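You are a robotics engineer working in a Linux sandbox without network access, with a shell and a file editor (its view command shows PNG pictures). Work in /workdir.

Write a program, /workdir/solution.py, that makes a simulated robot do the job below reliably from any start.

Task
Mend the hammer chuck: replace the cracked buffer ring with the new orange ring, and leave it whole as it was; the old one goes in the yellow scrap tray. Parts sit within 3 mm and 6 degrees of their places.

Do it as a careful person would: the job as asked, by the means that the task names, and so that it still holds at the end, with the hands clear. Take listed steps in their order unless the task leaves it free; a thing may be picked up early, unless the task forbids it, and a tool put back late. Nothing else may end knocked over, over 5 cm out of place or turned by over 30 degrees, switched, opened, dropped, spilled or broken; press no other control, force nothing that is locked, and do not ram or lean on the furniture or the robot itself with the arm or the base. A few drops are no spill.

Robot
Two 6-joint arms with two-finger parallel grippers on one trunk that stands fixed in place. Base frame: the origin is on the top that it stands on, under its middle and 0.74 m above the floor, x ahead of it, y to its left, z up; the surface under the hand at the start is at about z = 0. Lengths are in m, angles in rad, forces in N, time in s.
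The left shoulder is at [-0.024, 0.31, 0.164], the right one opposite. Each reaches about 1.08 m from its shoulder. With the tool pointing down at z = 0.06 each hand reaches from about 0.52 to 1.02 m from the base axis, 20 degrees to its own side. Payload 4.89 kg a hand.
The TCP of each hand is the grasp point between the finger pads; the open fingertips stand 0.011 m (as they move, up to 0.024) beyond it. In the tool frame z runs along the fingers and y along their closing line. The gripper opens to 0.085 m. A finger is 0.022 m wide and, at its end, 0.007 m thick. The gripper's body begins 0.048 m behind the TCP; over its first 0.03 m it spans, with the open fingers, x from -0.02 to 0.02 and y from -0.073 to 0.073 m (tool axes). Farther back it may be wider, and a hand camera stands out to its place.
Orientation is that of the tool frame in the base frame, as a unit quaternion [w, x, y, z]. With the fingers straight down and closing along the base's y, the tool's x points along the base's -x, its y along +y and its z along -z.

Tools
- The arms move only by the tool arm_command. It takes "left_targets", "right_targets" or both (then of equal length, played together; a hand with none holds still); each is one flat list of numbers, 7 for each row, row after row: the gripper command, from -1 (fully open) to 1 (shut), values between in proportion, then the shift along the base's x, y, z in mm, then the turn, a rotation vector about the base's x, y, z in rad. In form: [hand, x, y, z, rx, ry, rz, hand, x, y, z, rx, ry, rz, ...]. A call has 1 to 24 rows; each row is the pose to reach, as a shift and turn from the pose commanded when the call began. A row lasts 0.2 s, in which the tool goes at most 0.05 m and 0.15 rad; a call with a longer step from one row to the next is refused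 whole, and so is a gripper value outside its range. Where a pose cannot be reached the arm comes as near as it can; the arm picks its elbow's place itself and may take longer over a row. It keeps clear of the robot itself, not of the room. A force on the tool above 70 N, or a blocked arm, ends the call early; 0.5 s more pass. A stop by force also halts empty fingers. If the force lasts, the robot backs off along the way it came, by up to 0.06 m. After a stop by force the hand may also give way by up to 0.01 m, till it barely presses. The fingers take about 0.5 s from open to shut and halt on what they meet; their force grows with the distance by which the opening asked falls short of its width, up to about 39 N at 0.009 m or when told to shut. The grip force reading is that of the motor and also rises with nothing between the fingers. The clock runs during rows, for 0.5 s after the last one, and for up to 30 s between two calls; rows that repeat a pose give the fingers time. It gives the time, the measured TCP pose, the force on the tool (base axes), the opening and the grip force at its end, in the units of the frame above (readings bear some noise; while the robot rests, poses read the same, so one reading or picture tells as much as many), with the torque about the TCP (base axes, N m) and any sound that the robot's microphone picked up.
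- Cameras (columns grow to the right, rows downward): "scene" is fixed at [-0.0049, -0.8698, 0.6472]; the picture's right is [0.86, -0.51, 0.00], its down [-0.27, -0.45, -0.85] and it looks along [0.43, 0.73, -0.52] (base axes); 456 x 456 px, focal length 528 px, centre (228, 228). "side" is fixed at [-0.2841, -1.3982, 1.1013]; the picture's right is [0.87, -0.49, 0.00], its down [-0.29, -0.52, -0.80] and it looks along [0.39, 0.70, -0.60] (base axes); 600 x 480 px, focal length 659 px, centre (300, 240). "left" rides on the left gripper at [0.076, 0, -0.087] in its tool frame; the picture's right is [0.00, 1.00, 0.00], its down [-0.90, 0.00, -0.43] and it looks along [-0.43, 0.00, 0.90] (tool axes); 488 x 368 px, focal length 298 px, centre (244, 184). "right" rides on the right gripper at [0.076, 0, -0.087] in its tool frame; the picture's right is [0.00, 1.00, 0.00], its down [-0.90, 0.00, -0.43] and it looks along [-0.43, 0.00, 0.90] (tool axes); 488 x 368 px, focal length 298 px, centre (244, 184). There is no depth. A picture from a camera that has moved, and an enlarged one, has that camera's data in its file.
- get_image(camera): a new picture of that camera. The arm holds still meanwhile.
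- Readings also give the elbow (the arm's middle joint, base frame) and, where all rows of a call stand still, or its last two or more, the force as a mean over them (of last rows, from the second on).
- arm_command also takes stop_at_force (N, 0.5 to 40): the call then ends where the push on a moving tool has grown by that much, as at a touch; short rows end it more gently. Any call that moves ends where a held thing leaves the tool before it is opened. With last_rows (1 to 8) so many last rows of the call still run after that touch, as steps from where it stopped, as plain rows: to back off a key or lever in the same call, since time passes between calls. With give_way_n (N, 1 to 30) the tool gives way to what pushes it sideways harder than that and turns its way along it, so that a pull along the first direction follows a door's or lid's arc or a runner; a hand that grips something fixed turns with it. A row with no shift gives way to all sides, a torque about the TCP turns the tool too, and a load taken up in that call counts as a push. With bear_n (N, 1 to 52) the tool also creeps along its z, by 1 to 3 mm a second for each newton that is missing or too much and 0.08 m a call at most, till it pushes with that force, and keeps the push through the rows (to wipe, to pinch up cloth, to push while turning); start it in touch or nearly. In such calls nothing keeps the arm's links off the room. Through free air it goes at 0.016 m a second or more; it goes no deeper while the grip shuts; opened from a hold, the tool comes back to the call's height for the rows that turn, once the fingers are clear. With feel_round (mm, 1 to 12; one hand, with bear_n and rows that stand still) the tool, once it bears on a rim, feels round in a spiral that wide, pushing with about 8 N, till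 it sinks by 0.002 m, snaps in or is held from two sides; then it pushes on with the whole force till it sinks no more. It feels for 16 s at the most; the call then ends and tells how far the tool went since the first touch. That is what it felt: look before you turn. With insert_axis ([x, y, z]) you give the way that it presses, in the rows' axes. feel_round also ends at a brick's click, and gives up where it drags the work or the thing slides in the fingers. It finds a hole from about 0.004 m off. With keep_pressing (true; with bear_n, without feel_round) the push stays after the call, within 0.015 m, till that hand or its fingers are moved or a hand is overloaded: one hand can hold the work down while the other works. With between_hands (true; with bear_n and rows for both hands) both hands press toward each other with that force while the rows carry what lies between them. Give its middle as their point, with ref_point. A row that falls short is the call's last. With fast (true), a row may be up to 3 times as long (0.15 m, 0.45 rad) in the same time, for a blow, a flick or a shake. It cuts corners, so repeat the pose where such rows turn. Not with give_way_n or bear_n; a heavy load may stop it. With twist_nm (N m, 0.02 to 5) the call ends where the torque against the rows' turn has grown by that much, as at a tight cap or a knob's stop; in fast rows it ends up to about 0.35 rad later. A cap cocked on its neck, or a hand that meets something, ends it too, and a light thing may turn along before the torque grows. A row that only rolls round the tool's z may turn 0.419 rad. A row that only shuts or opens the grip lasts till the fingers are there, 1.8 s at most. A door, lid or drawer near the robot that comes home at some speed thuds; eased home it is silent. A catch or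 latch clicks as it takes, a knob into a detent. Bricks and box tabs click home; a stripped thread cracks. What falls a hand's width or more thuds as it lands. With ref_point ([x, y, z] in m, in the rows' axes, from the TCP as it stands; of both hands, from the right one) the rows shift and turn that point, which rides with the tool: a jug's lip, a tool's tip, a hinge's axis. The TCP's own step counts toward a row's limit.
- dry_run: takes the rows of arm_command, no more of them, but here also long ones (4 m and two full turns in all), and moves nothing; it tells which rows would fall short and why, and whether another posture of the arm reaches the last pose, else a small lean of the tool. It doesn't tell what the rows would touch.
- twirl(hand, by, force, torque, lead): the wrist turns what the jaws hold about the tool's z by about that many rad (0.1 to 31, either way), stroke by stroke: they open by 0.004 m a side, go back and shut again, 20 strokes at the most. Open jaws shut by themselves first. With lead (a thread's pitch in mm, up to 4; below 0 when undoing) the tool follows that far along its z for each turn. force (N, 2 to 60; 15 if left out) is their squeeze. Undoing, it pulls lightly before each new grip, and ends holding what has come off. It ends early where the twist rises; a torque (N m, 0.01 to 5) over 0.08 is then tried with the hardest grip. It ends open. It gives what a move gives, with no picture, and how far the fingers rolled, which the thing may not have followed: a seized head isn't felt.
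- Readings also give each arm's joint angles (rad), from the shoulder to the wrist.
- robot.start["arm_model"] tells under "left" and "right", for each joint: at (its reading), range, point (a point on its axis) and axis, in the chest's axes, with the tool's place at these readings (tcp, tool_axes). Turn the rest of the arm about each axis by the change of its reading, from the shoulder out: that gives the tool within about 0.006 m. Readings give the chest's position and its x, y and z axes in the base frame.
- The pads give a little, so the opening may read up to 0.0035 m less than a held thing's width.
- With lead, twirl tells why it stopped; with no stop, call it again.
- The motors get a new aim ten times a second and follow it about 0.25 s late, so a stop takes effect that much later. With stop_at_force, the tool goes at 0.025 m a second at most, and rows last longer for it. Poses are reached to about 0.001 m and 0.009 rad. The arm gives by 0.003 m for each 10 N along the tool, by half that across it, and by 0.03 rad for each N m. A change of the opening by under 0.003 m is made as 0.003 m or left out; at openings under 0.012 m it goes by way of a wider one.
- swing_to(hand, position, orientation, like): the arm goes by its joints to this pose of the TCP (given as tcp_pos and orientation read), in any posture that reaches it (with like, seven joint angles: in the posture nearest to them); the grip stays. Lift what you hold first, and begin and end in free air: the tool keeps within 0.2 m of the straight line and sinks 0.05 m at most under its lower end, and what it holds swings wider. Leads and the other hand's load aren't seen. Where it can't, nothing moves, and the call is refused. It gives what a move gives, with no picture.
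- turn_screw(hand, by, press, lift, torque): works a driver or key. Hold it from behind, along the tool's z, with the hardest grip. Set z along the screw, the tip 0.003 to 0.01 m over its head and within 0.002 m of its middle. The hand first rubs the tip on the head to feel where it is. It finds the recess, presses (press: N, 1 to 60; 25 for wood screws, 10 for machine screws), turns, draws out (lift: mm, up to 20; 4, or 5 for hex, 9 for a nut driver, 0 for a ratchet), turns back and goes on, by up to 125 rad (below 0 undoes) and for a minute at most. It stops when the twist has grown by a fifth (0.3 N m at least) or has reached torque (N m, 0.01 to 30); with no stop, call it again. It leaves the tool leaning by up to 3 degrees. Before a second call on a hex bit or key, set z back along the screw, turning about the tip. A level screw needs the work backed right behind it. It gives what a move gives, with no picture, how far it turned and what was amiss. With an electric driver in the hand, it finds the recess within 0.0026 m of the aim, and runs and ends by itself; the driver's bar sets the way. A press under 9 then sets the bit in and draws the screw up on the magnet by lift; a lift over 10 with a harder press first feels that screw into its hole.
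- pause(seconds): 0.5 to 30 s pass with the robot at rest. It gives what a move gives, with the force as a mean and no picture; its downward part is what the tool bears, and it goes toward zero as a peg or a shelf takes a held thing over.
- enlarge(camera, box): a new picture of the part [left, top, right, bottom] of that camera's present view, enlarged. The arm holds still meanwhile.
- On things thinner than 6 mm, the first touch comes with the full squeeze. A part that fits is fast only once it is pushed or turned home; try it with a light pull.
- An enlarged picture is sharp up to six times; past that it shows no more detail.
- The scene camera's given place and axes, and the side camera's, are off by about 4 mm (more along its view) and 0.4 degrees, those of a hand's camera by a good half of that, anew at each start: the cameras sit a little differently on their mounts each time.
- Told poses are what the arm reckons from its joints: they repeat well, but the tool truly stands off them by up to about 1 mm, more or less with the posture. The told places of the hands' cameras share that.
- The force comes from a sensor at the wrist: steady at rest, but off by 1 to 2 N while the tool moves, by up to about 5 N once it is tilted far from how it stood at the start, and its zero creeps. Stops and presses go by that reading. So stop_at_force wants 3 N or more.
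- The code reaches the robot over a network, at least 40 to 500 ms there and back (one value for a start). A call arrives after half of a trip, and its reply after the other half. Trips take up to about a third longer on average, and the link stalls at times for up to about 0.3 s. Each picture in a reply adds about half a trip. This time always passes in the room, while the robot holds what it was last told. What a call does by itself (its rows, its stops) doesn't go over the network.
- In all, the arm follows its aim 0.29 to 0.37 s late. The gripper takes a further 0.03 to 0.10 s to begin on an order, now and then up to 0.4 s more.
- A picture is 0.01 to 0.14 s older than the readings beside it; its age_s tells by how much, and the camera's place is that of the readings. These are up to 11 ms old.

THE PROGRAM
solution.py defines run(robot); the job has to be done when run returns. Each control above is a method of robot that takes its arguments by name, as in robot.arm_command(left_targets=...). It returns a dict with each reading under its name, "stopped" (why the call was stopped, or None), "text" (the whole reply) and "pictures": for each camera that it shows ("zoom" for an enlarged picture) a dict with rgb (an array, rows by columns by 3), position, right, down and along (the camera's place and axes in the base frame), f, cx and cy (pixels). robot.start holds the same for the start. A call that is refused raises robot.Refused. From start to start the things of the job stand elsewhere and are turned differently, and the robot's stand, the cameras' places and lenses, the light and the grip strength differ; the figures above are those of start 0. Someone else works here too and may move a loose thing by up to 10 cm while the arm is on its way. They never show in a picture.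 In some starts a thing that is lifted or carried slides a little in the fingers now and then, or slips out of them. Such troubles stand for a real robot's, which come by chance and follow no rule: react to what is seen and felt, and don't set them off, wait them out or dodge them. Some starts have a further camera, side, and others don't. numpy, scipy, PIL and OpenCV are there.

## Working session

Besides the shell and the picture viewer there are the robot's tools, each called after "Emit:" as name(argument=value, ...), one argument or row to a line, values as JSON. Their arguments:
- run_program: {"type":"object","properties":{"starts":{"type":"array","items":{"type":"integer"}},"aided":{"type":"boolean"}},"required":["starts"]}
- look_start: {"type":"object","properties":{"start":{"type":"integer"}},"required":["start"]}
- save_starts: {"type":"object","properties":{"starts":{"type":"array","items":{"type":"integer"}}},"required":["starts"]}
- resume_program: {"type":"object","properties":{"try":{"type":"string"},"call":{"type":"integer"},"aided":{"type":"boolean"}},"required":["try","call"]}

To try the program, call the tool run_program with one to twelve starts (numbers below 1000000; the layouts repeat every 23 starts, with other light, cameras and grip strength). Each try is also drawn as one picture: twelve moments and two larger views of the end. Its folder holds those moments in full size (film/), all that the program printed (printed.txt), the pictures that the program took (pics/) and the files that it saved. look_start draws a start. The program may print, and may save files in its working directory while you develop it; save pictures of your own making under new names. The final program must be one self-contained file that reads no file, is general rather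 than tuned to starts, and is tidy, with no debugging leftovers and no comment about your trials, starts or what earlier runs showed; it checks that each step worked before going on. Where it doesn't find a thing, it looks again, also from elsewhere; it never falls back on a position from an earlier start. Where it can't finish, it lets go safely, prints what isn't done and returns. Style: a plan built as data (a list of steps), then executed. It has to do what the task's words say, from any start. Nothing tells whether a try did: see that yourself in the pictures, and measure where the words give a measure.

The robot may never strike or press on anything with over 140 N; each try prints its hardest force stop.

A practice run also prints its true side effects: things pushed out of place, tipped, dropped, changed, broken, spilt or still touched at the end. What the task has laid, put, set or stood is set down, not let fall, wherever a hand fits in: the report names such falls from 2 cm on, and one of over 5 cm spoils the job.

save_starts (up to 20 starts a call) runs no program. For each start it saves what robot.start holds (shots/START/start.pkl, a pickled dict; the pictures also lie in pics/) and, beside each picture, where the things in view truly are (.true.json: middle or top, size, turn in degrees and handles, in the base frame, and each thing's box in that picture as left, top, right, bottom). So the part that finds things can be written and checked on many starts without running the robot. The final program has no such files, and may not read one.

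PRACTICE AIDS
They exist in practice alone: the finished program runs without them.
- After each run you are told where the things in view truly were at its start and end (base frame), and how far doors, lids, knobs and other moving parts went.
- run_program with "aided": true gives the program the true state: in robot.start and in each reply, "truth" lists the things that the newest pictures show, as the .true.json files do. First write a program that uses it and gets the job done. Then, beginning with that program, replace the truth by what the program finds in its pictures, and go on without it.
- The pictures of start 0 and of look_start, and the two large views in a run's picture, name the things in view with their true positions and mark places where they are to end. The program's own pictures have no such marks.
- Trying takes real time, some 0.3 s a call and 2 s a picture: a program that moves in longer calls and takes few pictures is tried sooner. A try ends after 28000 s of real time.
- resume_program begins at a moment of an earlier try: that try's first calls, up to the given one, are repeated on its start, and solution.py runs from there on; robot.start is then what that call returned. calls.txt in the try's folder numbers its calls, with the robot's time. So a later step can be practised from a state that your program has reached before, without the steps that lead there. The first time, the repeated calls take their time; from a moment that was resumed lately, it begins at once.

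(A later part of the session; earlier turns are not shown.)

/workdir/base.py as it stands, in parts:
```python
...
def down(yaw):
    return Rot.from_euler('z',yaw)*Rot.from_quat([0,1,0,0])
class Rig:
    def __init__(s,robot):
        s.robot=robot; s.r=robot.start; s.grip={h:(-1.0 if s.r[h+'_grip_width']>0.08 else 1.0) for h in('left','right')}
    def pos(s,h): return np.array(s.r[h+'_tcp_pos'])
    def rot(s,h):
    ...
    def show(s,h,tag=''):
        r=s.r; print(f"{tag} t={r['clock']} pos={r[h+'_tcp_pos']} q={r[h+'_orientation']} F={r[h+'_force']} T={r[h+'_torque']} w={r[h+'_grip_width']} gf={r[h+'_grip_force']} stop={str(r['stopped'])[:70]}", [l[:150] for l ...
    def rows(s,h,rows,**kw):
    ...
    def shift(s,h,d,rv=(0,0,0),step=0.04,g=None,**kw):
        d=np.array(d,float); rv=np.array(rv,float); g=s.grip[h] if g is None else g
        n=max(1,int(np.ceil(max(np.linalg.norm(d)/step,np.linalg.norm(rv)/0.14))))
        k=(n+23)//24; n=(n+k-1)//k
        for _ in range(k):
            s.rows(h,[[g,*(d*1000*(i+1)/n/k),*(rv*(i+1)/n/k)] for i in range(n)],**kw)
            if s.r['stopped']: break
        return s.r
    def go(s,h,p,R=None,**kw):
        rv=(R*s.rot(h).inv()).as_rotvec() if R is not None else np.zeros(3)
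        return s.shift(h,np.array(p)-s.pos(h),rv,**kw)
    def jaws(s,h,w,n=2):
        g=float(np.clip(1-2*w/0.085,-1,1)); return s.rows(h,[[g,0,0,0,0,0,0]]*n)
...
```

View /workdir/pics/m_side.png

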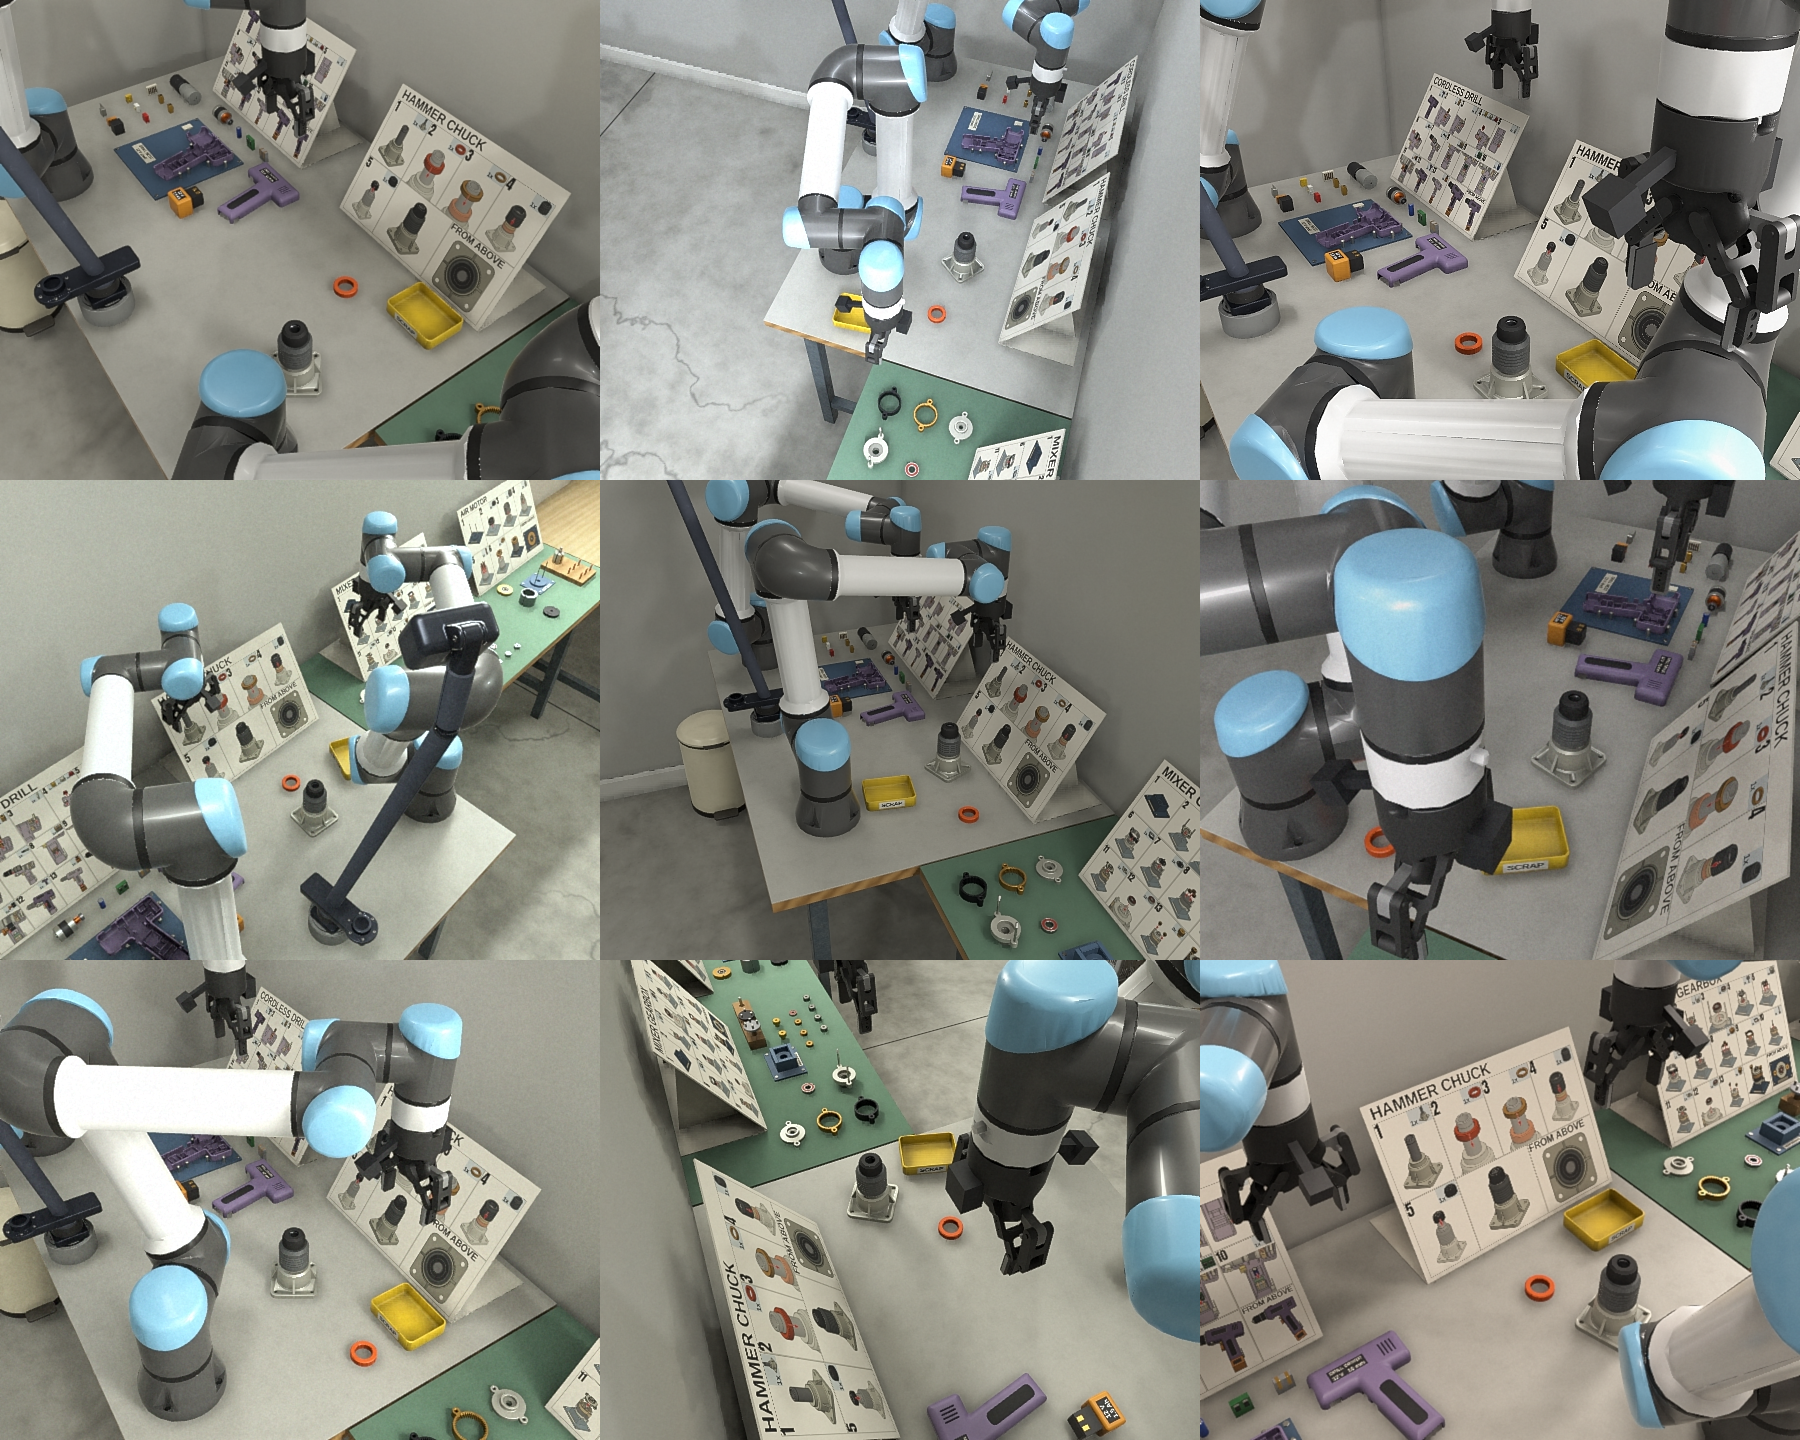

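```bash
cd /workdir; cat > lay.py <<'E'
import pickle,json,glob,numpy as np
def truth(i):
    T={}
    for f in glob.glob(f'shots/{i}/pics/*.true.json'):
        for t in json.load(open(f))['things']: T[t['name']]=t
    return T
if __name__=='__main__':
  for i in range(23):
    T=truth(i)
    def g(n):
        t=T.get(n)
        if not t: return '-'*30
        p=np.array(t.get('centre',t.get('top'))[:2]); return '(%.2f,%.2f) R%.3f L%.3f'%(*p,np.hypot(*(p-[.06,-.42])),np.hypot(*(p-[.06,.42])))
    print('%2d'%i,'chuck',g('hammer nose barrel'),'| ring',g('orange ring'),'| tray',g('scrap tray'), '| drill',T.get('upper drill shell',{}).get('centre'),T.get('tall black ring gear',{}).get('centre'))
E
python3 lay.py
```

```text
 0 chuck (0.39,-0.14) R0.433 L0.656 | ring (0.32,-0.31) R0.284 L0.773 | tray (0.47,-0.37) R0.414 L0.891 | drill [0.392, 0.118, 0.012] [0.326, -0.6, 0.01]
 1 chuck (0.20,-0.33) R0.169 L0.767 | ring (0.40,-0.23) R0.391 L0.729 | tray (0.47,-0.37) R0.414 L0.891 | drill [0.392, 0.118, 0.012] None
 2 chuck (0.42,-0.15) R0.445 L0.677 | ring (0.35,-0.30) R0.310 L0.777 | tray (0.47,-0.37) R0.414 L0.891 | drill [0.392, 0.118, 0.012] [0.326, -0.6, 0.01]
 3 chuck (0.38,-0.35) R0.328 L0.839 | ring (0.36,-0.53) R0.319 L0.995 | tray (0.17,-0.60) R0.209 L1.024 | drill [0.392, -0.082, 0.012] [0.326, -0.8, 0.01]
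 4 chuck (0.29,-0.41) R0.231 L0.863 | ring (0.29,-0.28) R0.272 L0.738 | tray (0.42,-0.47) R0.364 L0.960 | drill [0.342, 0.018, 0.012] None
 5 chuck (0.43,-0.36) R0.375 L0.859 | ring (0.26,-0.43) R0.201 L0.872 | tray (0.47,-0.52) R0.423 L1.026 | drill [0.392, -0.032, 0.012] None
 6 chuck (0.40,-0.13) R0.445 L0.651 | ring (0.19,-0.27) R0.202 L0.698 | tray (0.41,-0.32) R0.359 L0.816 | drill [0.392, 0.118, 0.012] [0.326, -0.6, 0.01]
 7 chuck (0.22,-0.18) R0.291 L0.620 | ring (0.34,-0.21) R0.347 L0.687 | tray (0.28,-0.38) R0.220 L0.830 | drill [0.292, 0.118, 0.012] [0.226, -0.6, 0.01]
 8 chuck (0.40,-0.35) R0.343 L0.836 | ring (0.37,-0.54) R0.327 L1.003 | tray (0.21,-0.41) R0.155 L0.840 | drill [0.342, -0.032, 0.012] None
 9 chuck (0.40,-0.20) R0.405 L0.711 | ring (0.28,-0.34) R0.234 L0.786 | tray (0.47,-0.37) R0.414 L0.891 | drill [0.392, 0.118, 0.012] [0.326, -0.6, 0.01]
10 chuck (0.34,-0.19) R0.363 L0.676 | ring (0.28,-0.39) R0.218 L0.834 | tray (0.47,-0.37) R0.414 L0.891 | drill [0.392, 0.118, 0.012] [0.326, -0.6, 0.01]
11 chuck (0.30,-0.20) R0.328 L0.661 | ring (0.45,-0.37) R0.389 L0.877 | tray (0.45,-0.26) R0.420 L0.779 | drill [0.392, 0.118, 0.012] [0.326, -0.6, 0.01]
12 chuck (0.36,-0.22) R0.359 L0.711 | ring (0.19,-0.33) R0.154 L0.761 | tray (0.47,-0.37) R0.414 L0.891 | drill [0.392, 0.118, 0.012] [0.326, -0.6, 0.01]
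13 chuck (0.38,-0.15) R0.419 L0.649 | ring (0.20,-0.41) R0.140 L0.839 | tray (0.38,-0.33) R0.328 L0.813 | drill [0.392, 0.118, 0.012] [0.326, -0.6, 0.01]
14 chuck (0.40,-0.29) R0.366 L0.785 | ring (0.35,-0.45) R0.294 L0.921 | tray (0.47,-0.47) R0.414 L0.980 | drill [0.392, 0.018, 0.012] [0.326, -0.7, 0.01]
15 chuck (0.34,-0.32) R0.301 L0.796 | ring (0.36,-0.54) R0.320 L1.005 | tray (0.47,-0.52) R0.423 L1.026 | drill [0.392, -0.032, 0.012] [0.326, -0.75, 0.01]
16 chuck (0.40,-0.28) R0.365 L0.778 | ring (0.31,-0.50) R0.267 L0.956 | tray (0.47,-0.52) R0.423 L1.026 | drill [0.392, -0.032, 0.012] [0.326, -0.75, 0.01]
17 chuck (0.41,-0.35) R0.353 L0.849 | ring (0.29,-0.23) R0.300 L0.694 | tray (0.26,-0.42) R0.195 L0.859 | drill [0.392, 0.118, 0.012] [0.326, -0.6, 0.01]
18 chuck (0.33,-0.21) R0.342 L0.689 | ring (0.24,-0.38) R0.188 L0.816 | tray (0.38,-0.36) R0.328 L0.845 | drill [0.392, 0.118, 0.012] [0.326, -0.6, 0.01]
19 chuck (0.30,-0.39) R0.247 L0.843 | ring (0.42,-0.33) R0.370 L0.836 | tray (0.47,-0.52) R0.423 L1.026 | drill [0.392, -0.032, 0.012] None
20 chuck (0.43,-0.18) R0.442 L0.708 | ring (0.23,-0.35) R0.180 L0.791 | tray (0.47,-0.37) R0.414 L0.891 | drill [0.392, 0.118, 0.012] [0.326, -0.6, 0.01]
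21 chuck (0.33,-0.18) R0.362 L0.663 | ring (0.26,-0.42) R0.198 L0.865 | tray (0.38,-0.34) R0.326 L0.820 | drill [0.392, 0.118, 0.012] [0.326, -0.6, 0.01]
22 chuck (0.42,-0.12) R0.476 L0.648 | ring (0.27,-0.41) R0.205 L0.852 | tray (0.43,-0.33) R0.378 L0.838 | drill [0.392, 0.118, 0.012] [0.326, -0.6, 0.01]
```

```bash
cd /workdir; cat > body.py <<'E'
N=dict(barrel='hammer nose barrel',cap='black dust cap',sleeve='grey grip sleeve',stop='bronze stop ring',old='cracked buffer ring',new='orange ring',tray='yellow scrap tray')
SEAT=dict(cap=.108,sleeve=.058,stop=.076,old=.062,new=.062); H=dict(cap=.024,sleeve=.05,stop=.009,old=.014,new=.014)
GZ=dict(cap=.0245,sleeve=.035,stop=.023,old=.0235,new=.0235); D=dict(cap=.044,sleeve=.058,stop=.047,old=.048,new=.048)
BASE=dict(right=np.array([.06,-.42]),left=np.array([.06,.42]))
class Spy:
    def __init__(s,robot): s.robot=robot; s.start=robot.start; s.T={}; s.n=0; s.held=None; s.rel=None; s.h='right'; s.note(robot.start,'start'); s.last=robot.start
    def note(s,r,name):
        for t in r.get('truth',[]):
            n=t['name']
            if 'centre' not in t: continue
            if n in s.T and n!=s.held and np.abs(np.array(t['centre'])-s.T[n]['centre']).max()>0.0025: print('  ** call',s.n,name,r.get('clock'),'MOVED',n,s.T[n]['centre'],'->',t['centre'],'tilt',t['tilt'],'yaw',s.T[n]['yaw'],t['yaw'])
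            if n==s.held and s.h+'_tcp_pos' in r:
                rel=np.array(t['centre'])-r[s.h+'_tcp_pos']
                if s.rel is not None and (np.abs(rel-s.rel[0]).max()>0.0019 or abs(t['tilt']-s.rel[1])>1): print('  ** call',s.n,name,r.get('clock'),'SLID',n,np.round(s.rel[0],4),'->',np.round(rel,4),'tilt',t['tilt'],'at',t['centre'],'w',r[s.h+'_grip_width'],r[s.h+'_grip_force'],r['stopped'])
                s.rel=(rel,t['tilt'])
            s.T[n]=t
        if 'heard' in r.get('text',''): print('  ** call',s.n,[l for l in r['text'].split('\n') if 'heard' in l])
    def __getattr__(s,name):
        f=getattr(s.robot,name)
        def w(**k):
            r=f(**k); s.n+=1; s.note(r,name); return r
        return w
def run(robot):
    robot=Spy(robot); g=Rig(robot)
    P=lambda k:np.array(robot.T[N[k]]['centre'])
    h='right'
    g.go('left',[0.42,0.25,0.35],down(0))
    def look(): robot.get_image(camera=h)
    def pick(k):
        g.go(h,[*g.pos(h)[:2],0.2]); g.go(h,[*P(k if N[k] in robot.T else 'barrel')[:2],0.2],down(0)); g.jaws(h,D[k]+0.02,1); look()
        p=P(k); g.go(h,[*p[:2],0.2],down(0)); g.go(h,[*p[:2],p[2]-H[k]/2+GZ[k]],down(0))
        g.jaws(h,0.0468 if k in('old','new') else 0,3); g.show(h,'grip '+k); robot.held=N[k]; robot.rel=None
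        g.shift(h,[0,0,0.005],step=0.005)
        g.go(h,[*p[:2],0.15+GZ[k]],step=0.01); g.show(h,'lifted '+k)
    def free(k):
        g.jaws(h,D[k]+0.014,2); robot.held=None; g.go(h,[*g.pos(h)[:2],0.2],step=0.03)
    def put(k,xy,z=0):
        g.go(h,[*xy,0.15+GZ[k]],down(0)); g.go(h,[*xy,z+GZ[k]+0.008],down(0)); g.shift(h,[0,0,-0.012],step=0.002,stop_at_force=4); g.show(h,'set '+k); free(k)
    def mount(k):
        c=P('barrel'); g.go(h,[*c[:2],0.15+GZ[k]],down(0)); look(); c=P('barrel')
        off=P(k)-g.pos(h); z=-off[2]+H[k]/2
        g.go(h,[*(c[:2]-off[:2]),0.134+z],down(0)); g.show(h,'over '+k)
        g.shift(h,[0,0,SEAT[k]-0.134-0.002],step=0.004,stop_at_force=6); g.show(h,'in '+k); print('     ',robot.T[N[k]])
        if k=='cap':
            g.shift(h,[0,0,-0.012],step=0.002,stop_at_force=30); g.show(h,'press '+k); print('     ',robot.T[N[k]])
        free(k)
    obst=[P(k)[:2] for k in('barrel','new')]+[P('tray')[:2]+d for d in([0,.03],[0,-.03])]
    spots={}
    for k in('cap','sleeve','stop'):
        c=[(np.hypot(*(np.array([x,y])-P('barrel')[:2])),x,y) for x in np.arange(.2,.46,.01) for y in np.arange(-.46,P('barrel')[1]+0.05,.01) if np.hypot(x-.06,y+.42)>.285 and min(np.hypot(*(o-[x,y])) for o in obst)>.105]
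        spots[k]=np.array(min(c)[1:]); obst.append(spots[k])
    for k in spots: pick(k); put(k,spots[k])
    pick('old'); put('old',P('tray')[:2],0.004)
    for k in('new','stop','sleeve','cap'): pick(k); mount(k)
    look()
    for k in N: print(robot.T[N[k]])
E
cat base.py body.py > solution.py
```

```text
(no output)
```

Emit:
run_program(
  starts=[0,2,11,14,15,23,25,34,37,38,46,48],
  aided=true,
)

```text
start 0: the program ran to its end; ended at 208 s after 119 calls; force stops 0; side effects: none; picture: runs/010_start0/film.png
truly, at the start (base frame, m): hammer nose barrel middle [0.394, -0.145, 0.064], turned -63.0 degrees; orange ring middle [0.321, -0.308, 0.007], turned 14.0 degrees; grey grip sleeve middle [0.394, -0.145, 0.083], turned -63.0 degrees; black dust cap middle [0.394, -0.145, 0.12], turned -63.0 degrees; scrap tray top [0.471, -0.37, 0.004], turned -90.0 degrees; hammer chuck leaflet middle [0.64, -0.2, 0.133], turned -93.0 degrees; gearbox end cover middle [0.503, -0.6, 0.008], turned -90.0 degrees; short bronze ring gear middle [0.416, -0.6, 0.007], turned -90.0 degrees; yellow scrap tray middle [0.471, -0.37, 0.015], turned -90.0 degrees; upper drill shell middle [0.392, 0.118, 0.012], turned -90.0 degrees; tall black ring gear middle [0.326, -0.6, 0.01], turned -90.0 degrees; large ball bearing middle [0.426, -0.73, 0.005], turned -90.0 degrees; gearbox housing middle [0.336, -0.72, 0.038], turned -90.0 degrees; grey terminal block middle [0.491, 0.215, 0.015], turned -90.0 degrees; drill battery middle [0.259, 0.165, 0.024], turned -90.0 degrees; green control board middle [0.491, 0.275, 0.016], turned -90.0 degrees
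truly, at the end (base frame, m): hammer nose barrel middle [0.394, -0.145, 0.064], turned -63.0 degrees; orange ring middle [0.393, -0.145, 0.069], turned 15.0 degrees; grey grip sleeve middle [0.394, -0.145, 0.083], turned -63.0 degrees; black dust cap middle [0.394, -0.145, 0.122], turned -68.0 degrees; cracked buffer ring middle [0.471, -0.37, 0.011], turned -64.0 degrees; scrap tray top [0.471, -0.369, 0.004], turned -90.0 degrees; hammer chuck leaflet middle [0.64, -0.2, 0.133], turned -93.0 degrees; yellow scrap tray middle [0.471, -0.369, 0.015], turned -90.0 degrees; upper drill shell middle [0.392, 0.118, 0.012], turned -90.0 degrees; green control board middle [0.491, 0.275, 0.016], turned -90.0 degrees; grey terminal block middle [0.491, 0.215, 0.015], turned -90.0 degrees; lower drill shell middle [0.337, 0.316, 0.018], turned -90.0 degrees; blue capacitor middle [0.491, 0.33, 0.015], turned -90.0 degrees; cordless drill leaflet middle [0.637, 0.345, 0.133], turned -90.0 degrees; drill battery middle [0.259, 0.165, 0.024], turned -90.0 degrees; drill motor middle [0.494, 0.41, 0.018], turned -90.0 degrees
ight hand): the force on the tool changed by as mu []
      {'name': 'grey grip sleeve', 'centre': [0.394, -0.145, 0.083], 'size': [0.058, 0.058, 0.05], 'yaw': -63.0, 'tilt': 0, 'foot_top_z': [0.058, 0.108]}
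grip cap t=190.2 pos=[0.2898, -0.1609, 0.0246] q=[0.003, 0.002, 1.0, 0.0] F=[0.4, -0.5, 0.0] T=[0.03, 0.07, 0.01] w=0.0319 gf=35.9 stop=None []
lifted cap t=195.5 pos=[0.2896, -0.1605, 0.1743] q=[0.003, 0.002, 1.0, 0.0] F=[-0.4, 0.0, -0.9] T=[0.0, -0.07, -0.01] w=0.0319 gf=36.4 stop=None []
over cap t=199.0 pos=[0.3945, -0.1451, 0.1589] q=[0.003, 0.002, 1.0, -0.001] F=[0.4, -0.3, 0.1] T=[0.03, 0.06, 0.01] w=0.0372 gf=40.4 stop=None []
in cap t=200.9 pos=[0.3941, -0.145, 0.1486] q=[0.002, 0.002, 1.0, -0.001] F=[-0.6, 0.1, 0.5] T=[0.0, 0.03, 0.0] w=0.0435 gf=39.1 stop=stopped in row 5 (right hand): the force on the tool changed by as muc []
      {'name': 'black dust cap', 'centre': [0.394, -0.145, 0.137], 'size': [0.044, 0.044, 0.024], 'yaw': -68.0, 'tilt': 0, 'foot_top_z': [0.125, 0.149]}
press cap t=203.1 pos=[0.394, -0.1451, 0.1361] q=[0.003, 0.002, 1.0, -0.001] F=[-0.1, -0.1, -0.5] T=[-0.01, -0.01, 0.01] w=0.0435 gf=38.5 stop=None []
      {'name': 'black dust cap', 'centre': [0.394, -0.145, 0.125], 'size': [0.044, 0.044, 0.024], 'yaw': -68.0, 'tilt': 0, 'foot_top_z': [0.113, 0.137]}
  ** call 117 arm_command 205.1 SLID black dust cap [ 0.      0.0001 -0.0111] -> [ 0.      0.0001 -0.0141] tilt 0 at [0.394, -0.145, 0.122] w 0.0583 0.1 None
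{'name': 'hammer nose barrel', 'centre': [0.394, -0.145, 0.064], 'size': [0.092, 0.092, 0.128], 'yaw': -63.0, 'tilt': 0, 'foot_top_z': [0.0, 0.128]}
{'name': 'black dust cap', 'centre': [0.394, -0.145, 0.122], 'size': [0.044, 0.044, 0.024], 'yaw': -68.0, 'tilt': 0, 'foot_top_z': [0.11, 0.134]}
{'name': 'grey grip sleeve', 'centre': [0.394, -0.145, 0.083], 'size': [0.058, 0.058, 0.05], 'yaw': -63.0, 'tilt': 0, 'foot_top_z': [0.058, 0.108]}
{'name': 'bronze stop ring', 'centre': [0.394, -0.145, 0.081], 'size': [0.047, 0.047, 0.009], 'yaw': -63.0, 'tilt': 0, 'foot_top_z': [0.076, 0.085]}
{'name': 'cracked buffer ring', 'centre': [0.471, -0.37, 0.011], 'size': [0.048, 0.048, 0.014], 'yaw': -64.0, 'tilt': 0, 'foot_top_z': [0.004, 0.018]}
{'name': 'orange ring', 'centre': [0.393, -0.145, 0.069], 'size': [0.048, 0.048, 0.014], 'yaw': 15.0, 'tilt': 0, 'foot_top_z': [0.062, 0.076]}
{'name': 'yellow scrap tray', 'centre': [0.471, -0.369, 0.015], 'size': [0.12, 0.09, 0.03], 'yaw': -90.0, 'tilt': 0, 'foot_top_z': [0.0, 0.03]}

start 2: the program ran to its end; ended at 170 s after 119 calls; force stops 0; side effects: none; picture: runs/010_start2/film.png
truly, at the start (base frame, m): hammer nose barrel middle [0.417, -0.155, 0.064], turned -93.0 degrees; orange ring middle [0.347, -0.302, 0.007], turned 60.0 degrees; grey grip sleeve middle [0.417, -0.155, 0.083], turned -93.0 degrees; black dust cap middle [0.417, -0.155, 0.12], turned -93.0 degrees; scrap tray top [0.471, -0.37, 0.004], turned -90.0 degrees; short bronze ring gear middle [0.416, -0.6, 0.007], turned -90.0 degrees; yellow scrap tray middle [0.471, -0.37, 0.015], turned -90.0 degrees; tall black ring gear middle [0.326, -0.6, 0.01], turned -90.0 degrees; gearbox end cover middle [0.503, -0.6, 0.008],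 turned -90.0 degrees; gearbox housing middle [0.336, -0.72, 0.038], turned -90.0 degrees; large ball bearing middle [0.426, -0.73, 0.005], turned -90.0 degrees; hammer chuck leaflet middle [0.638, -0.232, 0.133], turned -91.0 degrees; upper drill shell middle [0.392, 0.118, 0.012], turned -90.0 degrees; drill battery middle [0.259, 0.165, 0.024], turned -90.0 degrees
truly, at the end (base frame, m): hammer nose barrel middle [0.417, -0.155, 0.064], turned -93.0 degrees; orange ring middle [0.417, -0.155, 0.069], turned 61.0 degrees; grey grip sleeve middle [0.416, -0.155, 0.083], turned -94.0 degrees; black dust cap middle [0.417, -0.155, 0.12], turned -94.0 degrees; cracked buffer ring middle [0.47, -0.37, 0.011], turned -95.0 degrees; scrap tray top [0.471, -0.37, 0.004], turned -90.0 degrees; hammer chuck leaflet middle [0.638, -0.232, 0.133], turned -91.0 degrees; yellow scrap tray middle [0.471, -0.37, 0.015], turned -90.0 degrees; upper drill shell middle [0.392, 0.118, 0.012], turned -90.0 degrees; green control board middle [0.491, 0.275, 0.016], turned -90.0 degrees; grey terminal block middle [0.491, 0.215, 0.015], turned -90.0 degrees; lower drill shell middle [0.337, 0.316, 0.018], turned -90.0 degrees; blue capacitor middle [0.491, 0.33, 0.015], turned -90.0 degrees; cordless drill leaflet middle [0.637, 0.345, 0.133], turned -90.0 degrees; drill battery middle [0.259, 0.165, 0.024], turned -90.0 degrees; drill motor middle [0.494, 0.41, 0.018], turned -90.0 degrees
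s mu []
      {'name': 'grey grip sleeve', 'centre': [0.417, -0.155, 0.123], 'size': [0.058, 0.058, 0.05], 'yaw': -93.0, 'tilt': 1, 'foot_top_z': [0.097, 0.148]}
  ** call 101 arm_command 146.8 SLID grey grip sleeve [-0.0002 -0.0003 -0.0101] -> [-0.0012 -0.0003 -0.0502] tilt 0 at [0.416, -0.155, 0.083] w 0.072 0.0 None
grip cap t=155.9 pos=[0.3201, -0.2011, 0.0255] q=[-0.002, 0.002, 1.0, -0.002] F=[0.2, 0.6, 0.9] T=[-0.09, 0.03, -0.02] w=0.0333 gf=30.2 stop=None []
lifted cap t=160.5 pos=[0.3198, -0.2014, 0.1753] q=[-0.002, 0.002, 1.0, -0.002] F=[0.2, 0.8, 0.0] T=[-0.11, 0.04, -0.03] w=0.0333 gf=30.2 stop=None []
over cap t=162.9 pos=[0.4163, -0.1545, 0.1603] q=[-0.002, 0.002, 1.0, 0.003] F=[0.0, 0.2, 0.3] T=[-0.03, 0.02, 0.03] w=0.0381 gf=37.0 stop=None []
in cap t=165.4 pos=[0.4169, -0.1551, 0.1338] q=[-0.002, 0.002, 1.0, 0.003] F=[0.2, 0.7, 1.2] T=[-0.1, -0.01, 0.0] w=0.044 gf=36.1 stop=stopped in row 8 (right hand): the force on the tool changed by as muc []
      {'name': 'black dust cap', 'centre': [0.417, -0.155, 0.122], 'size': [0.044, 0.044, 0.024], 'yaw': -94.0, 'tilt': 0, 'foot_top_z': [0.109, 0.134]}
  ** call 116 ['heard: snap']
press cap t=167.3 pos=[0.4169, -0.1547, 0.1323] q=[0.0, 0.001, 1.0, 0.003] F=[-5.0, -0.4, 28.3] T=[-0.16, 0.16, 0.04] w=0.044 gf=35.8 stop=None ['heard: snap']
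      {'name': 'black dust cap', 'centre': [0.417, -0.155, 0.12], 'size': [0.044, 0.044, 0.024], 'yaw': -94.0, 'tilt': 0, 'foot_top_z': [0.108, 0.132]}
{'name': 'hammer nose barrel', 'centre': [0.417, -0.155, 0.064], 'size': [0.092, 0.092, 0.128], 'yaw': -93.0, 'tilt': 0, 'foot_top_z': [0.0, 0.128]}
{'name': 'black dust cap', 'centre': [0.417, -0.155, 0.12], 'size': [0.044, 0.044, 0.024], 'yaw': -94.0, 'tilt': 0, 'foot_top_z': [0.108, 0.132]}
{'name': 'grey grip sleeve', 'centre': [0.416, -0.155, 0.083], 'size': [0.058, 0.058, 0.05], 'yaw': -94.0, 'tilt': 0, 'foot_top_z': [0.058, 0.108]}
{'name': 'bronze stop ring', 'centre': [0.417, -0.155, 0.081], 'size': [0.047, 0.047, 0.009], 'yaw': -94.0, 'tilt': 0, 'foot_top_z': [0.076, 0.085]}
{'name': 'cracked buffer ring', 'centre': [0.47, -0.37, 0.011], 'size': [0.048, 0.048, 0.014], 'yaw': -95.0, 'tilt': 0, 'foot_top_z': [0.004, 0.018]}
{'name': 'orange ring', 'centre': [0.417, -0.155, 0.069], 'size': [0.048, 0.048, 0.014], 'yaw': 61.0, 'tilt': 0, 'foot_top_z': [0.062, 0.076]}
{'name': 'yellow scrap tray', 'centre': [0.471, -0.37, 0.015], 'size': [0.12, 0.09, 0.03], 'yaw': -90.0, 'tilt': 0, 'foot_top_z': [0.0, 0.03]}

start 11: the program ran to its end; ended at 181 s after 119 calls; force stops 1, the hardest at 70 N; side effects: scrap tray was pushed out of place; th old buffer was dropped, not set down; picture: runs/010_start11/film.png
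truly, at the start (base frame, m): hammer nose barrel middle [0.299, -0.196, 0.064], turned -88.0 degrees; orange ring middle [0.446, -0.368, 0.007], turned -72.0 degrees; grey grip sleeve middle [0.299, -0.196, 0.083], turned -88.0 degrees; black dust cap middle [0.299, -0.196, 0.12], turned -88.0 degrees; scrap tray top [0.447, -0.256, 0.004], turned 156.0 degrees; short bronze ring gear middle [0.416, -0.6, 0.007], turned -90.0 degrees; gearbox end cover middle [0.503, -0.6, 0.008], turned -90.0 degrees; tall black ring gear middle [0.326, -0.6, 0.01], turned -90.0 degrees; large ball bearing middle [0.426, -0.73, 0.005], turned -90.0 degrees; gearbox housing middle [0.336, -0.72, 0.038], turned -90.0 degrees; upper drill shell middle [0.392, 0.118, 0.012], turned -90.0 degrees; mixer gearbox leaflet middle [0.648, -0.845, 0.133], turned -90.0 degrees; drill battery middle [0.259, 0.165, 0.024], turned -90.0 degrees; hammer chuck leaflet middle [0.635, -0.216, 0.133], turned -90.0 degrees; yellow scrap tray middle [0.447, -0.256, 0.015], turned 156.0 degrees; grey terminal block middle [0.491, 0.215, 0.015], turned -90.0 degrees
truly, at the end (base frame, m): hammer nose barrel middle [0.298, -0.196, 0.064], turned -88.0 degrees; orange ring middle [0.446, -0.368, 0.007], turned -73.0 degrees; bronze stop ring middle [0.299, -0.196, 0.067], turned -82.0 degrees; grey grip sleeve middle [0.341, -0.305, 0.025], turned -70.0 degrees; black dust cap middle [0.298, -0.196, 0.12], turned -88.0 degrees; scrap tray top [0.446, -0.368, 0.018], turned 153.0 degrees; yellow scrap tray middle [0.446, -0.368, 0.029], turned 153.0 degrees; green control board middle [0.491, 0.275, 0.016], turned -90.0 degrees; grey terminal block middle [0.491, 0.215, 0.015], turned -90.0 degrees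; lower drill shell middle [0.337, 0.316, 0.018], turned -90.0 degrees; hammer chuck leaflet middle [0.635, -0.216, 0.133], turned -90.0 degrees; blue capacitor middle [0.491, 0.33, 0.015], turned -90.0 degrees; cordless drill leaflet middle [0.637, 0.345, 0.133], turned -90.0 degrees; upper drill shell middle [0.392, 0.118, 0.012], turned -90.0 degrees; drill battery middle [0.259, 0.165, 0.024], turned -90.0 degrees; drill motor middle [0.494, 0.41, 0.018], turned -90.0 degrees
.0, 0.002] F=[-0.1, 0.2, -0.5] T=[-0.03, 0.0, -0.03] w=0.0352 gf=21.3 stop=None ['stops so far: 1, the hardest at 70 N']
  ** call 114 arm_command 173.3 SLID black dust cap [ 0.0003  0.0001 -0.0125] -> [ 0.0006 -0.0004 -0.0119] tilt 2 at [0.298, -0.196, 0.148] w 0.0352 22.0 None
over cap t=173.3 pos=[0.2974, -0.1956, 0.1599] q=[-0.003, -0.002, 1.0, 0.003] F=[-2.5, -0.3, 3.4] T=[-0.01, 0.11, 0.01] w=0.0352 gf=22.0 stop=None ['stops so far: 1, the hardest at 70 N']
  ** call 115 arm_command 175.8 MOVED bronze stop ring [0.3, -0.196, 0.128] -> [0.299, -0.196, 0.067] tilt 0 yaw -87.0 -82.0
in cap t=175.8 pos=[0.2986, -0.1961, 0.1326] q=[0.001, -0.002, 1.0, 0.002] F=[-1.4, -0.7, 5.0] T=[0.04, -0.07, 0.0] w=0.044 gf=24.0 stop=None ['stops so far: 1, the hardest at 70 N']
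      {'name': 'black dust cap', 'centre': [0.299, -0.196, 0.121], 'size': [0.044, 0.044, 0.024], 'yaw': -88.0, 'tilt': 2, 'foot_top_z': [0.109, 0.134]}
  ** call 116 arm_command 177.8 SLID black dust cap [ 0.0004  0.0001 -0.0116] -> [-0.0015 -0.0002 -0.0065] tilt 0 at [0.298, -0.196, 0.12] w 0.044 23.8 None
  ** call 116 ['heard: snap']
press cap t=177.8 pos=[0.2995, -0.1958, 0.1265] q=[0.001, -0.001, 1.0, 0.002] F=[-1.2, -2.7, 22.8] T=[-0.06, 0.08, -0.05] w=0.044 gf=23.8 stop=None ['heard: snap', 'stops so far: 1, the hardest at 70 N']
      {'name': 'black dust cap', 'centre': [0.298, -0.196, 0.12], 'size': [0.044, 0.044, 0.024], 'yaw': -88.0, 'tilt': 0, 'foot_top_z': [0.108, 0.132]}
{'name': 'hammer nose barrel', 'centre': [0.298, -0.196, 0.064], 'size': [0.092, 0.092, 0.128], 'yaw': -88.0, 'tilt': 0, 'foot_top_z': [0.0, 0.128]}
{'name': 'black dust cap', 'centre': [0.298, -0.196, 0.12], 'size': [0.044, 0.044, 0.024], 'yaw': -88.0, 'tilt': 0, 'foot_top_z': [0.108, 0.132]}
{'name': 'grey grip sleeve', 'centre': [0.341, -0.305, 0.025], 'size': [0.058, 0.058, 0.05], 'yaw': -70.0, 'tilt': 0, 'foot_top_z': [0.0, 0.05]}
{'name': 'bronze stop ring', 'centre': [0.299, -0.196, 0.067], 'size': [0.047, 0.047, 0.009], 'yaw': -82.0, 'tilt': 0, 'foot_top_z': [0.062, 0.071]}
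{'name': 'cracked buffer ring', 'centre': [0.153, -0.023, 0.007], 'size': [0.048, 0.048, 0.014], 'yaw': -88.0, 'tilt': 0, 'foot_top_z': [0.0, 0.014]}
{'name': 'orange ring', 'centre': [0.446, -0.368, 0.007], 'size': [0.048, 0.048, 0.014], 'yaw': -73.0, 'tilt': 0, 'foot_top_z': [0.0, 0.014]}
{'name': 'yellow scrap tray', 'centre': [0.446, -0.368, 0.029], 'size': [0.12, 0.09, 0.03], 'yaw': 153.0, 'tilt': 0, 'foot_top_z': [0.014, 0.044]}

start 14: the program crashed; ended at 2 s after 1 calls; force stops 0; side effects: none; picture: runs/010_start14/film.png
truly, at the start (base frame, m): hammer nose barrel middle [0.401, -0.287, 0.064], turned -151.0 degrees; orange ring middle [0.352, -0.454, 0.007], turned 36.0 degrees; grey grip sleeve middle [0.401, -0.287, 0.083], turned -151.0 degrees; black dust cap middle [0.401, -0.287, 0.12], turned -151.0 degrees; scrap tray top [0.471, -0.47, 0.004], turned -90.0 degrees; upper drill shell middle [0.392, 0.018, 0.012], turned -90.0 degrees; drill battery middle [0.259, 0.065, 0.024], turned -90.0 degrees; grey terminal block middle [0.491, 0.115, 0.015], turned -90.0 degrees; short bronze ring gear middle [0.416, -0.7, 0.007], turned -90.0 degrees; hammer chuck leaflet middle [0.635, -0.259, 0.133], turned -91.0 degrees; tall black ring gear middle [0.326, -0.7, 0.01], turned -90.0 degrees; green control board middle [0.491, 0.175, 0.016], turned -90.0 degrees; yellow scrap tray middle [0.471, -0.47, 0.015], turned -90.0 degrees; gearbox end cover middle [0.503, -0.7, 0.008], turned -90.0 degrees; lower drill shell middle [0.337, 0.216, 0.018], turned -90.0 degrees; blue capacitor middle [0.491, 0.23, 0.015], turned -90.0 degrees
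truly, at the end (base frame, m): hammer nose barrel middle [0.401, -0.287, 0.064], turned -151.0 degrees; orange ring middle [0.352, -0.454, 0.007], turned 36.0 degrees; grey grip sleeve middle [0.401, -0.287, 0.083], turned -151.0 degrees; black dust cap middle [0.401, -0.287, 0.12], turned -151.0 degrees; scrap tray top [0.471, -0.47, 0.004], turned -90.0 degrees; cordless drill leaflet middle [0.637, 0.245, 0.133], turned -90.0 degrees; blue capacitor middle [0.491, 0.23, 0.015], turned -90.0 degrees; lower drill shell middle [0.337, 0.216, 0.018], turned -90.0 degrees; drill motor middle [0.494, 0.31, 0.018], turned -90.0 degrees; green control board middle [0.491, 0.175, 0.016], turned -90.0 degrees; grey terminal block middle [0.491, 0.115, 0.015], turned -90.0 degrees; short bronze ring gear middle [0.416, -0.7, 0.007], turned -90.0 degrees; tall black ring gear middle [0.326, -0.7, 0.01], turned -90.0 degrees; yellow scrap tray middle [0.471, -0.47, 0.015], turned -90.0 degrees; gearbox end cover middle [0.503, -0.7, 0.008], turned -90.0 degrees; drill battery middle [0.259, 0.065, 0.024], turned -90.0 degrees
Traceback (most recent call last):
  File "solution.py", line 89, in run
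    spots[k]=np.array(min(c)[1:]); obst.append(spots[k])
                      ~~~^^^
ValueError: min() iterable argument is empty

start 15: the program crashed; ended at 2 s after 1 calls; force stops 0; side effects: none; picture: runs/010_start15/film.png
truly, at the start (base frame, m): hammer nose barrel middle [0.345, -0.323, 0.064], turned -32.0 degrees; orange ring middle [0.357, -0.54, 0.007], turned 118.0 degrees; grey grip sleeve middle [0.345, -0.323, 0.083], turned -32.0 degrees; black dust cap middle [0.345, -0.323, 0.12], turned -32.0 degrees; scrap tray top [0.471, -0.52, 0.004], turned -90.0 degrees; yellow scrap tray middle [0.471, -0.52, 0.015], turned -90.0 degrees; upper drill shell middle [0.392, -0.032, 0.012], turned -90.0 degrees; hammer chuck leaflet middle [0.633, -0.359, 0.133], turned -90.0 degrees; drill battery middle [0.259, 0.015, 0.024], turned -90.0 degrees; grey terminal block middle [0.491, 0.065, 0.015], turned -90.0 degrees; short bronze ring gear middle [0.416, -0.75, 0.007], turned -90.0 degrees; tall black ring gear middle [0.326, -0.75, 0.01], turned -90.0 degrees; green control board middle [0.491, 0.125, 0.016], turned -90.0 degrees; lower drill shell middle [0.337, 0.166, 0.018], turned -90.0 degrees; gearbox end cover middle [0.503, -0.75, 0.008], turned -90.0 degrees; blue capacitor middle [0.491, 0.18, 0.015], turned -90.0 degrees
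truly, at the end (base frame, m): hammer nose barrel middle [0.345, -0.323, 0.064], turned -32.0 degrees; orange ring middle [0.357, -0.54, 0.007], turned 118.0 degrees; grey grip sleeve middle [0.345, -0.323, 0.083], turned -32.0 degrees; black dust cap middle [0.345, -0.323, 0.12], turned -32.0 degrees; scrap tray top [0.471, -0.52, 0.004], turned -90.0 degrees; yellow scrap tray middle [0.471, -0.52, 0.015], turned -90.0 degrees; drill motor middle [0.494, 0.26, 0.018], turned -90.0 degrees; cordless drill leaflet middle [0.637, 0.195, 0.133], turned -90.0 degrees; blue capacitor middle [0.491, 0.18, 0.015], turned -90.0 degrees; lower drill shell middle [0.337, 0.166, 0.018], turned -90.0 degrees; green control board middle [0.491, 0.125, 0.016], turned -90.0 degrees; hammer chuck leaflet middle [0.633, -0.359, 0.133], turned -90.0 degrees; grey terminal block middle [0.491, 0.065, 0.015], turned -90.0 degrees; short bronze ring gear middle [0.416, -0.75, 0.007], turned -90.0 degrees; tall black ring gear middle [0.326, -0.75, 0.01], turned -90.0 degrees; gearbox end cover middle [0.503, -0.75, 0.008], turned -90.0 degrees
Traceback (most recent call last):
  File "solution.py", line 89, in run
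    spots[k]=np.array(min(c)[1:]); obst.append(spots[k])
                      ~~~^^^
ValueError: min() iterable argument is empty

start 23: the program ran to its end; ended at 183 s after 119 calls; force stops 0; side effects: none; picture: runs/010_start23/film.png
truly, at the start (base frame, m): hammer nose barrel middle [0.394, -0.145, 0.064], turned -63.0 degrees; orange ring middle [0.321, -0.308, 0.007], turned 14.0 degrees; grey grip sleeve middle [0.394, -0.145, 0.083], turned -63.0 degrees; black dust cap middle [0.394, -0.145, 0.12], turned -63.0 degrees; scrap tray top [0.471, -0.37, 0.004], turned -90.0 degrees; yellow scrap tray middle [0.471, -0.37, 0.015], turned -90.0 degrees; gearbox end cover middle [0.503, -0.6, 0.008], turned -90.0 degrees; short bronze ring gear middle [0.416, -0.6, 0.007], turned -90.0 degrees; tall black ring gear middle [0.326, -0.6, 0.01], turned -90.0 degrees; hammer chuck leaflet middle [0.64, -0.2, 0.133], turned -93.0 degrees; large ball bearing middle [0.426, -0.73, 0.005], turned -90.0 degrees; gearbox housing middle [0.336, -0.72, 0.038], turned -90.0 degrees; upper drill shell middle [0.392, 0.118, 0.012], turned -90.0 degrees; drill battery middle [0.259, 0.165, 0.024], turned -90.0 degrees
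truly, at the end (base frame, m): hammer nose barrel middle [0.394, -0.145, 0.064], turned -63.0 degrees; orange ring middle [0.394, -0.145, 0.069], turned 18.0 degrees; grey grip sleeve middle [0.394, -0.145, 0.083], turned -62.0 degrees; black dust cap middle [0.393, -0.145, 0.122], turned -63.0 degrees; cracked buffer ring middle [0.471, -0.371, 0.011], turned -64.0 degrees; scrap tray top [0.471, -0.37, 0.004], turned -90.0 degrees; hammer chuck leaflet middle [0.64, -0.2, 0.133], turned -93.0 degrees; yellow scrap tray middle [0.471, -0.37, 0.015], turned -90.0 degrees; upper drill shell middle [0.392, 0.118, 0.012], turned -90.0 degrees; green control board middle [0.491, 0.275, 0.016], turned -90.0 degrees; grey terminal block middle [0.491, 0.215, 0.015], turned -90.0 degrees; lower drill shell middle [0.337, 0.316, 0.018], turned -90.0 degrees; blue capacitor middle [0.491, 0.33, 0.015], turned -90.0 degrees; cordless drill leaflet middle [0.637, 0.345, 0.133], turned -90.0 degrees; drill battery middle [0.259, 0.165, 0.024], turned -90.0 degrees; drill motor middle [0.494, 0.41, 0.018], turned -90.0 degrees
top=stopped in row 20 (right hand): the force on the tool changed by as mu []
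      {'name': 'grey grip sleeve', 'centre': [0.394, -0.145, 0.083], 'size': [0.058, 0.058, 0.05], 'yaw': -62.0, 'tilt': 0, 'foot_top_z': [0.058, 0.108]}
grip cap t=167.5 pos=[0.29, -0.1597, 0.0247] q=[0.0, 0.0, 1.0, 0.0] F=[0.3, -0.5, 1.0] T=[0.05, 0.04, 0.01] w=0.0341 gf=25.6 stop=None []
lifted cap t=172.4 pos=[0.2903, -0.1598, 0.1743] q=[0.0, 0.0, 1.0, 0.0] F=[0.2, -0.3, -0.4] T=[0.05, 0.03, 0.0] w=0.0341 gf=25.7 stop=None []
over cap t=176.0 pos=[0.3939, -0.1449, 0.1583] q=[0.0, 0.0, 1.0, 0.0] F=[0.1, -0.9, 0.4] T=[0.13, -0.01, 0.01] w=0.0436 gf=32.2 stop=None []
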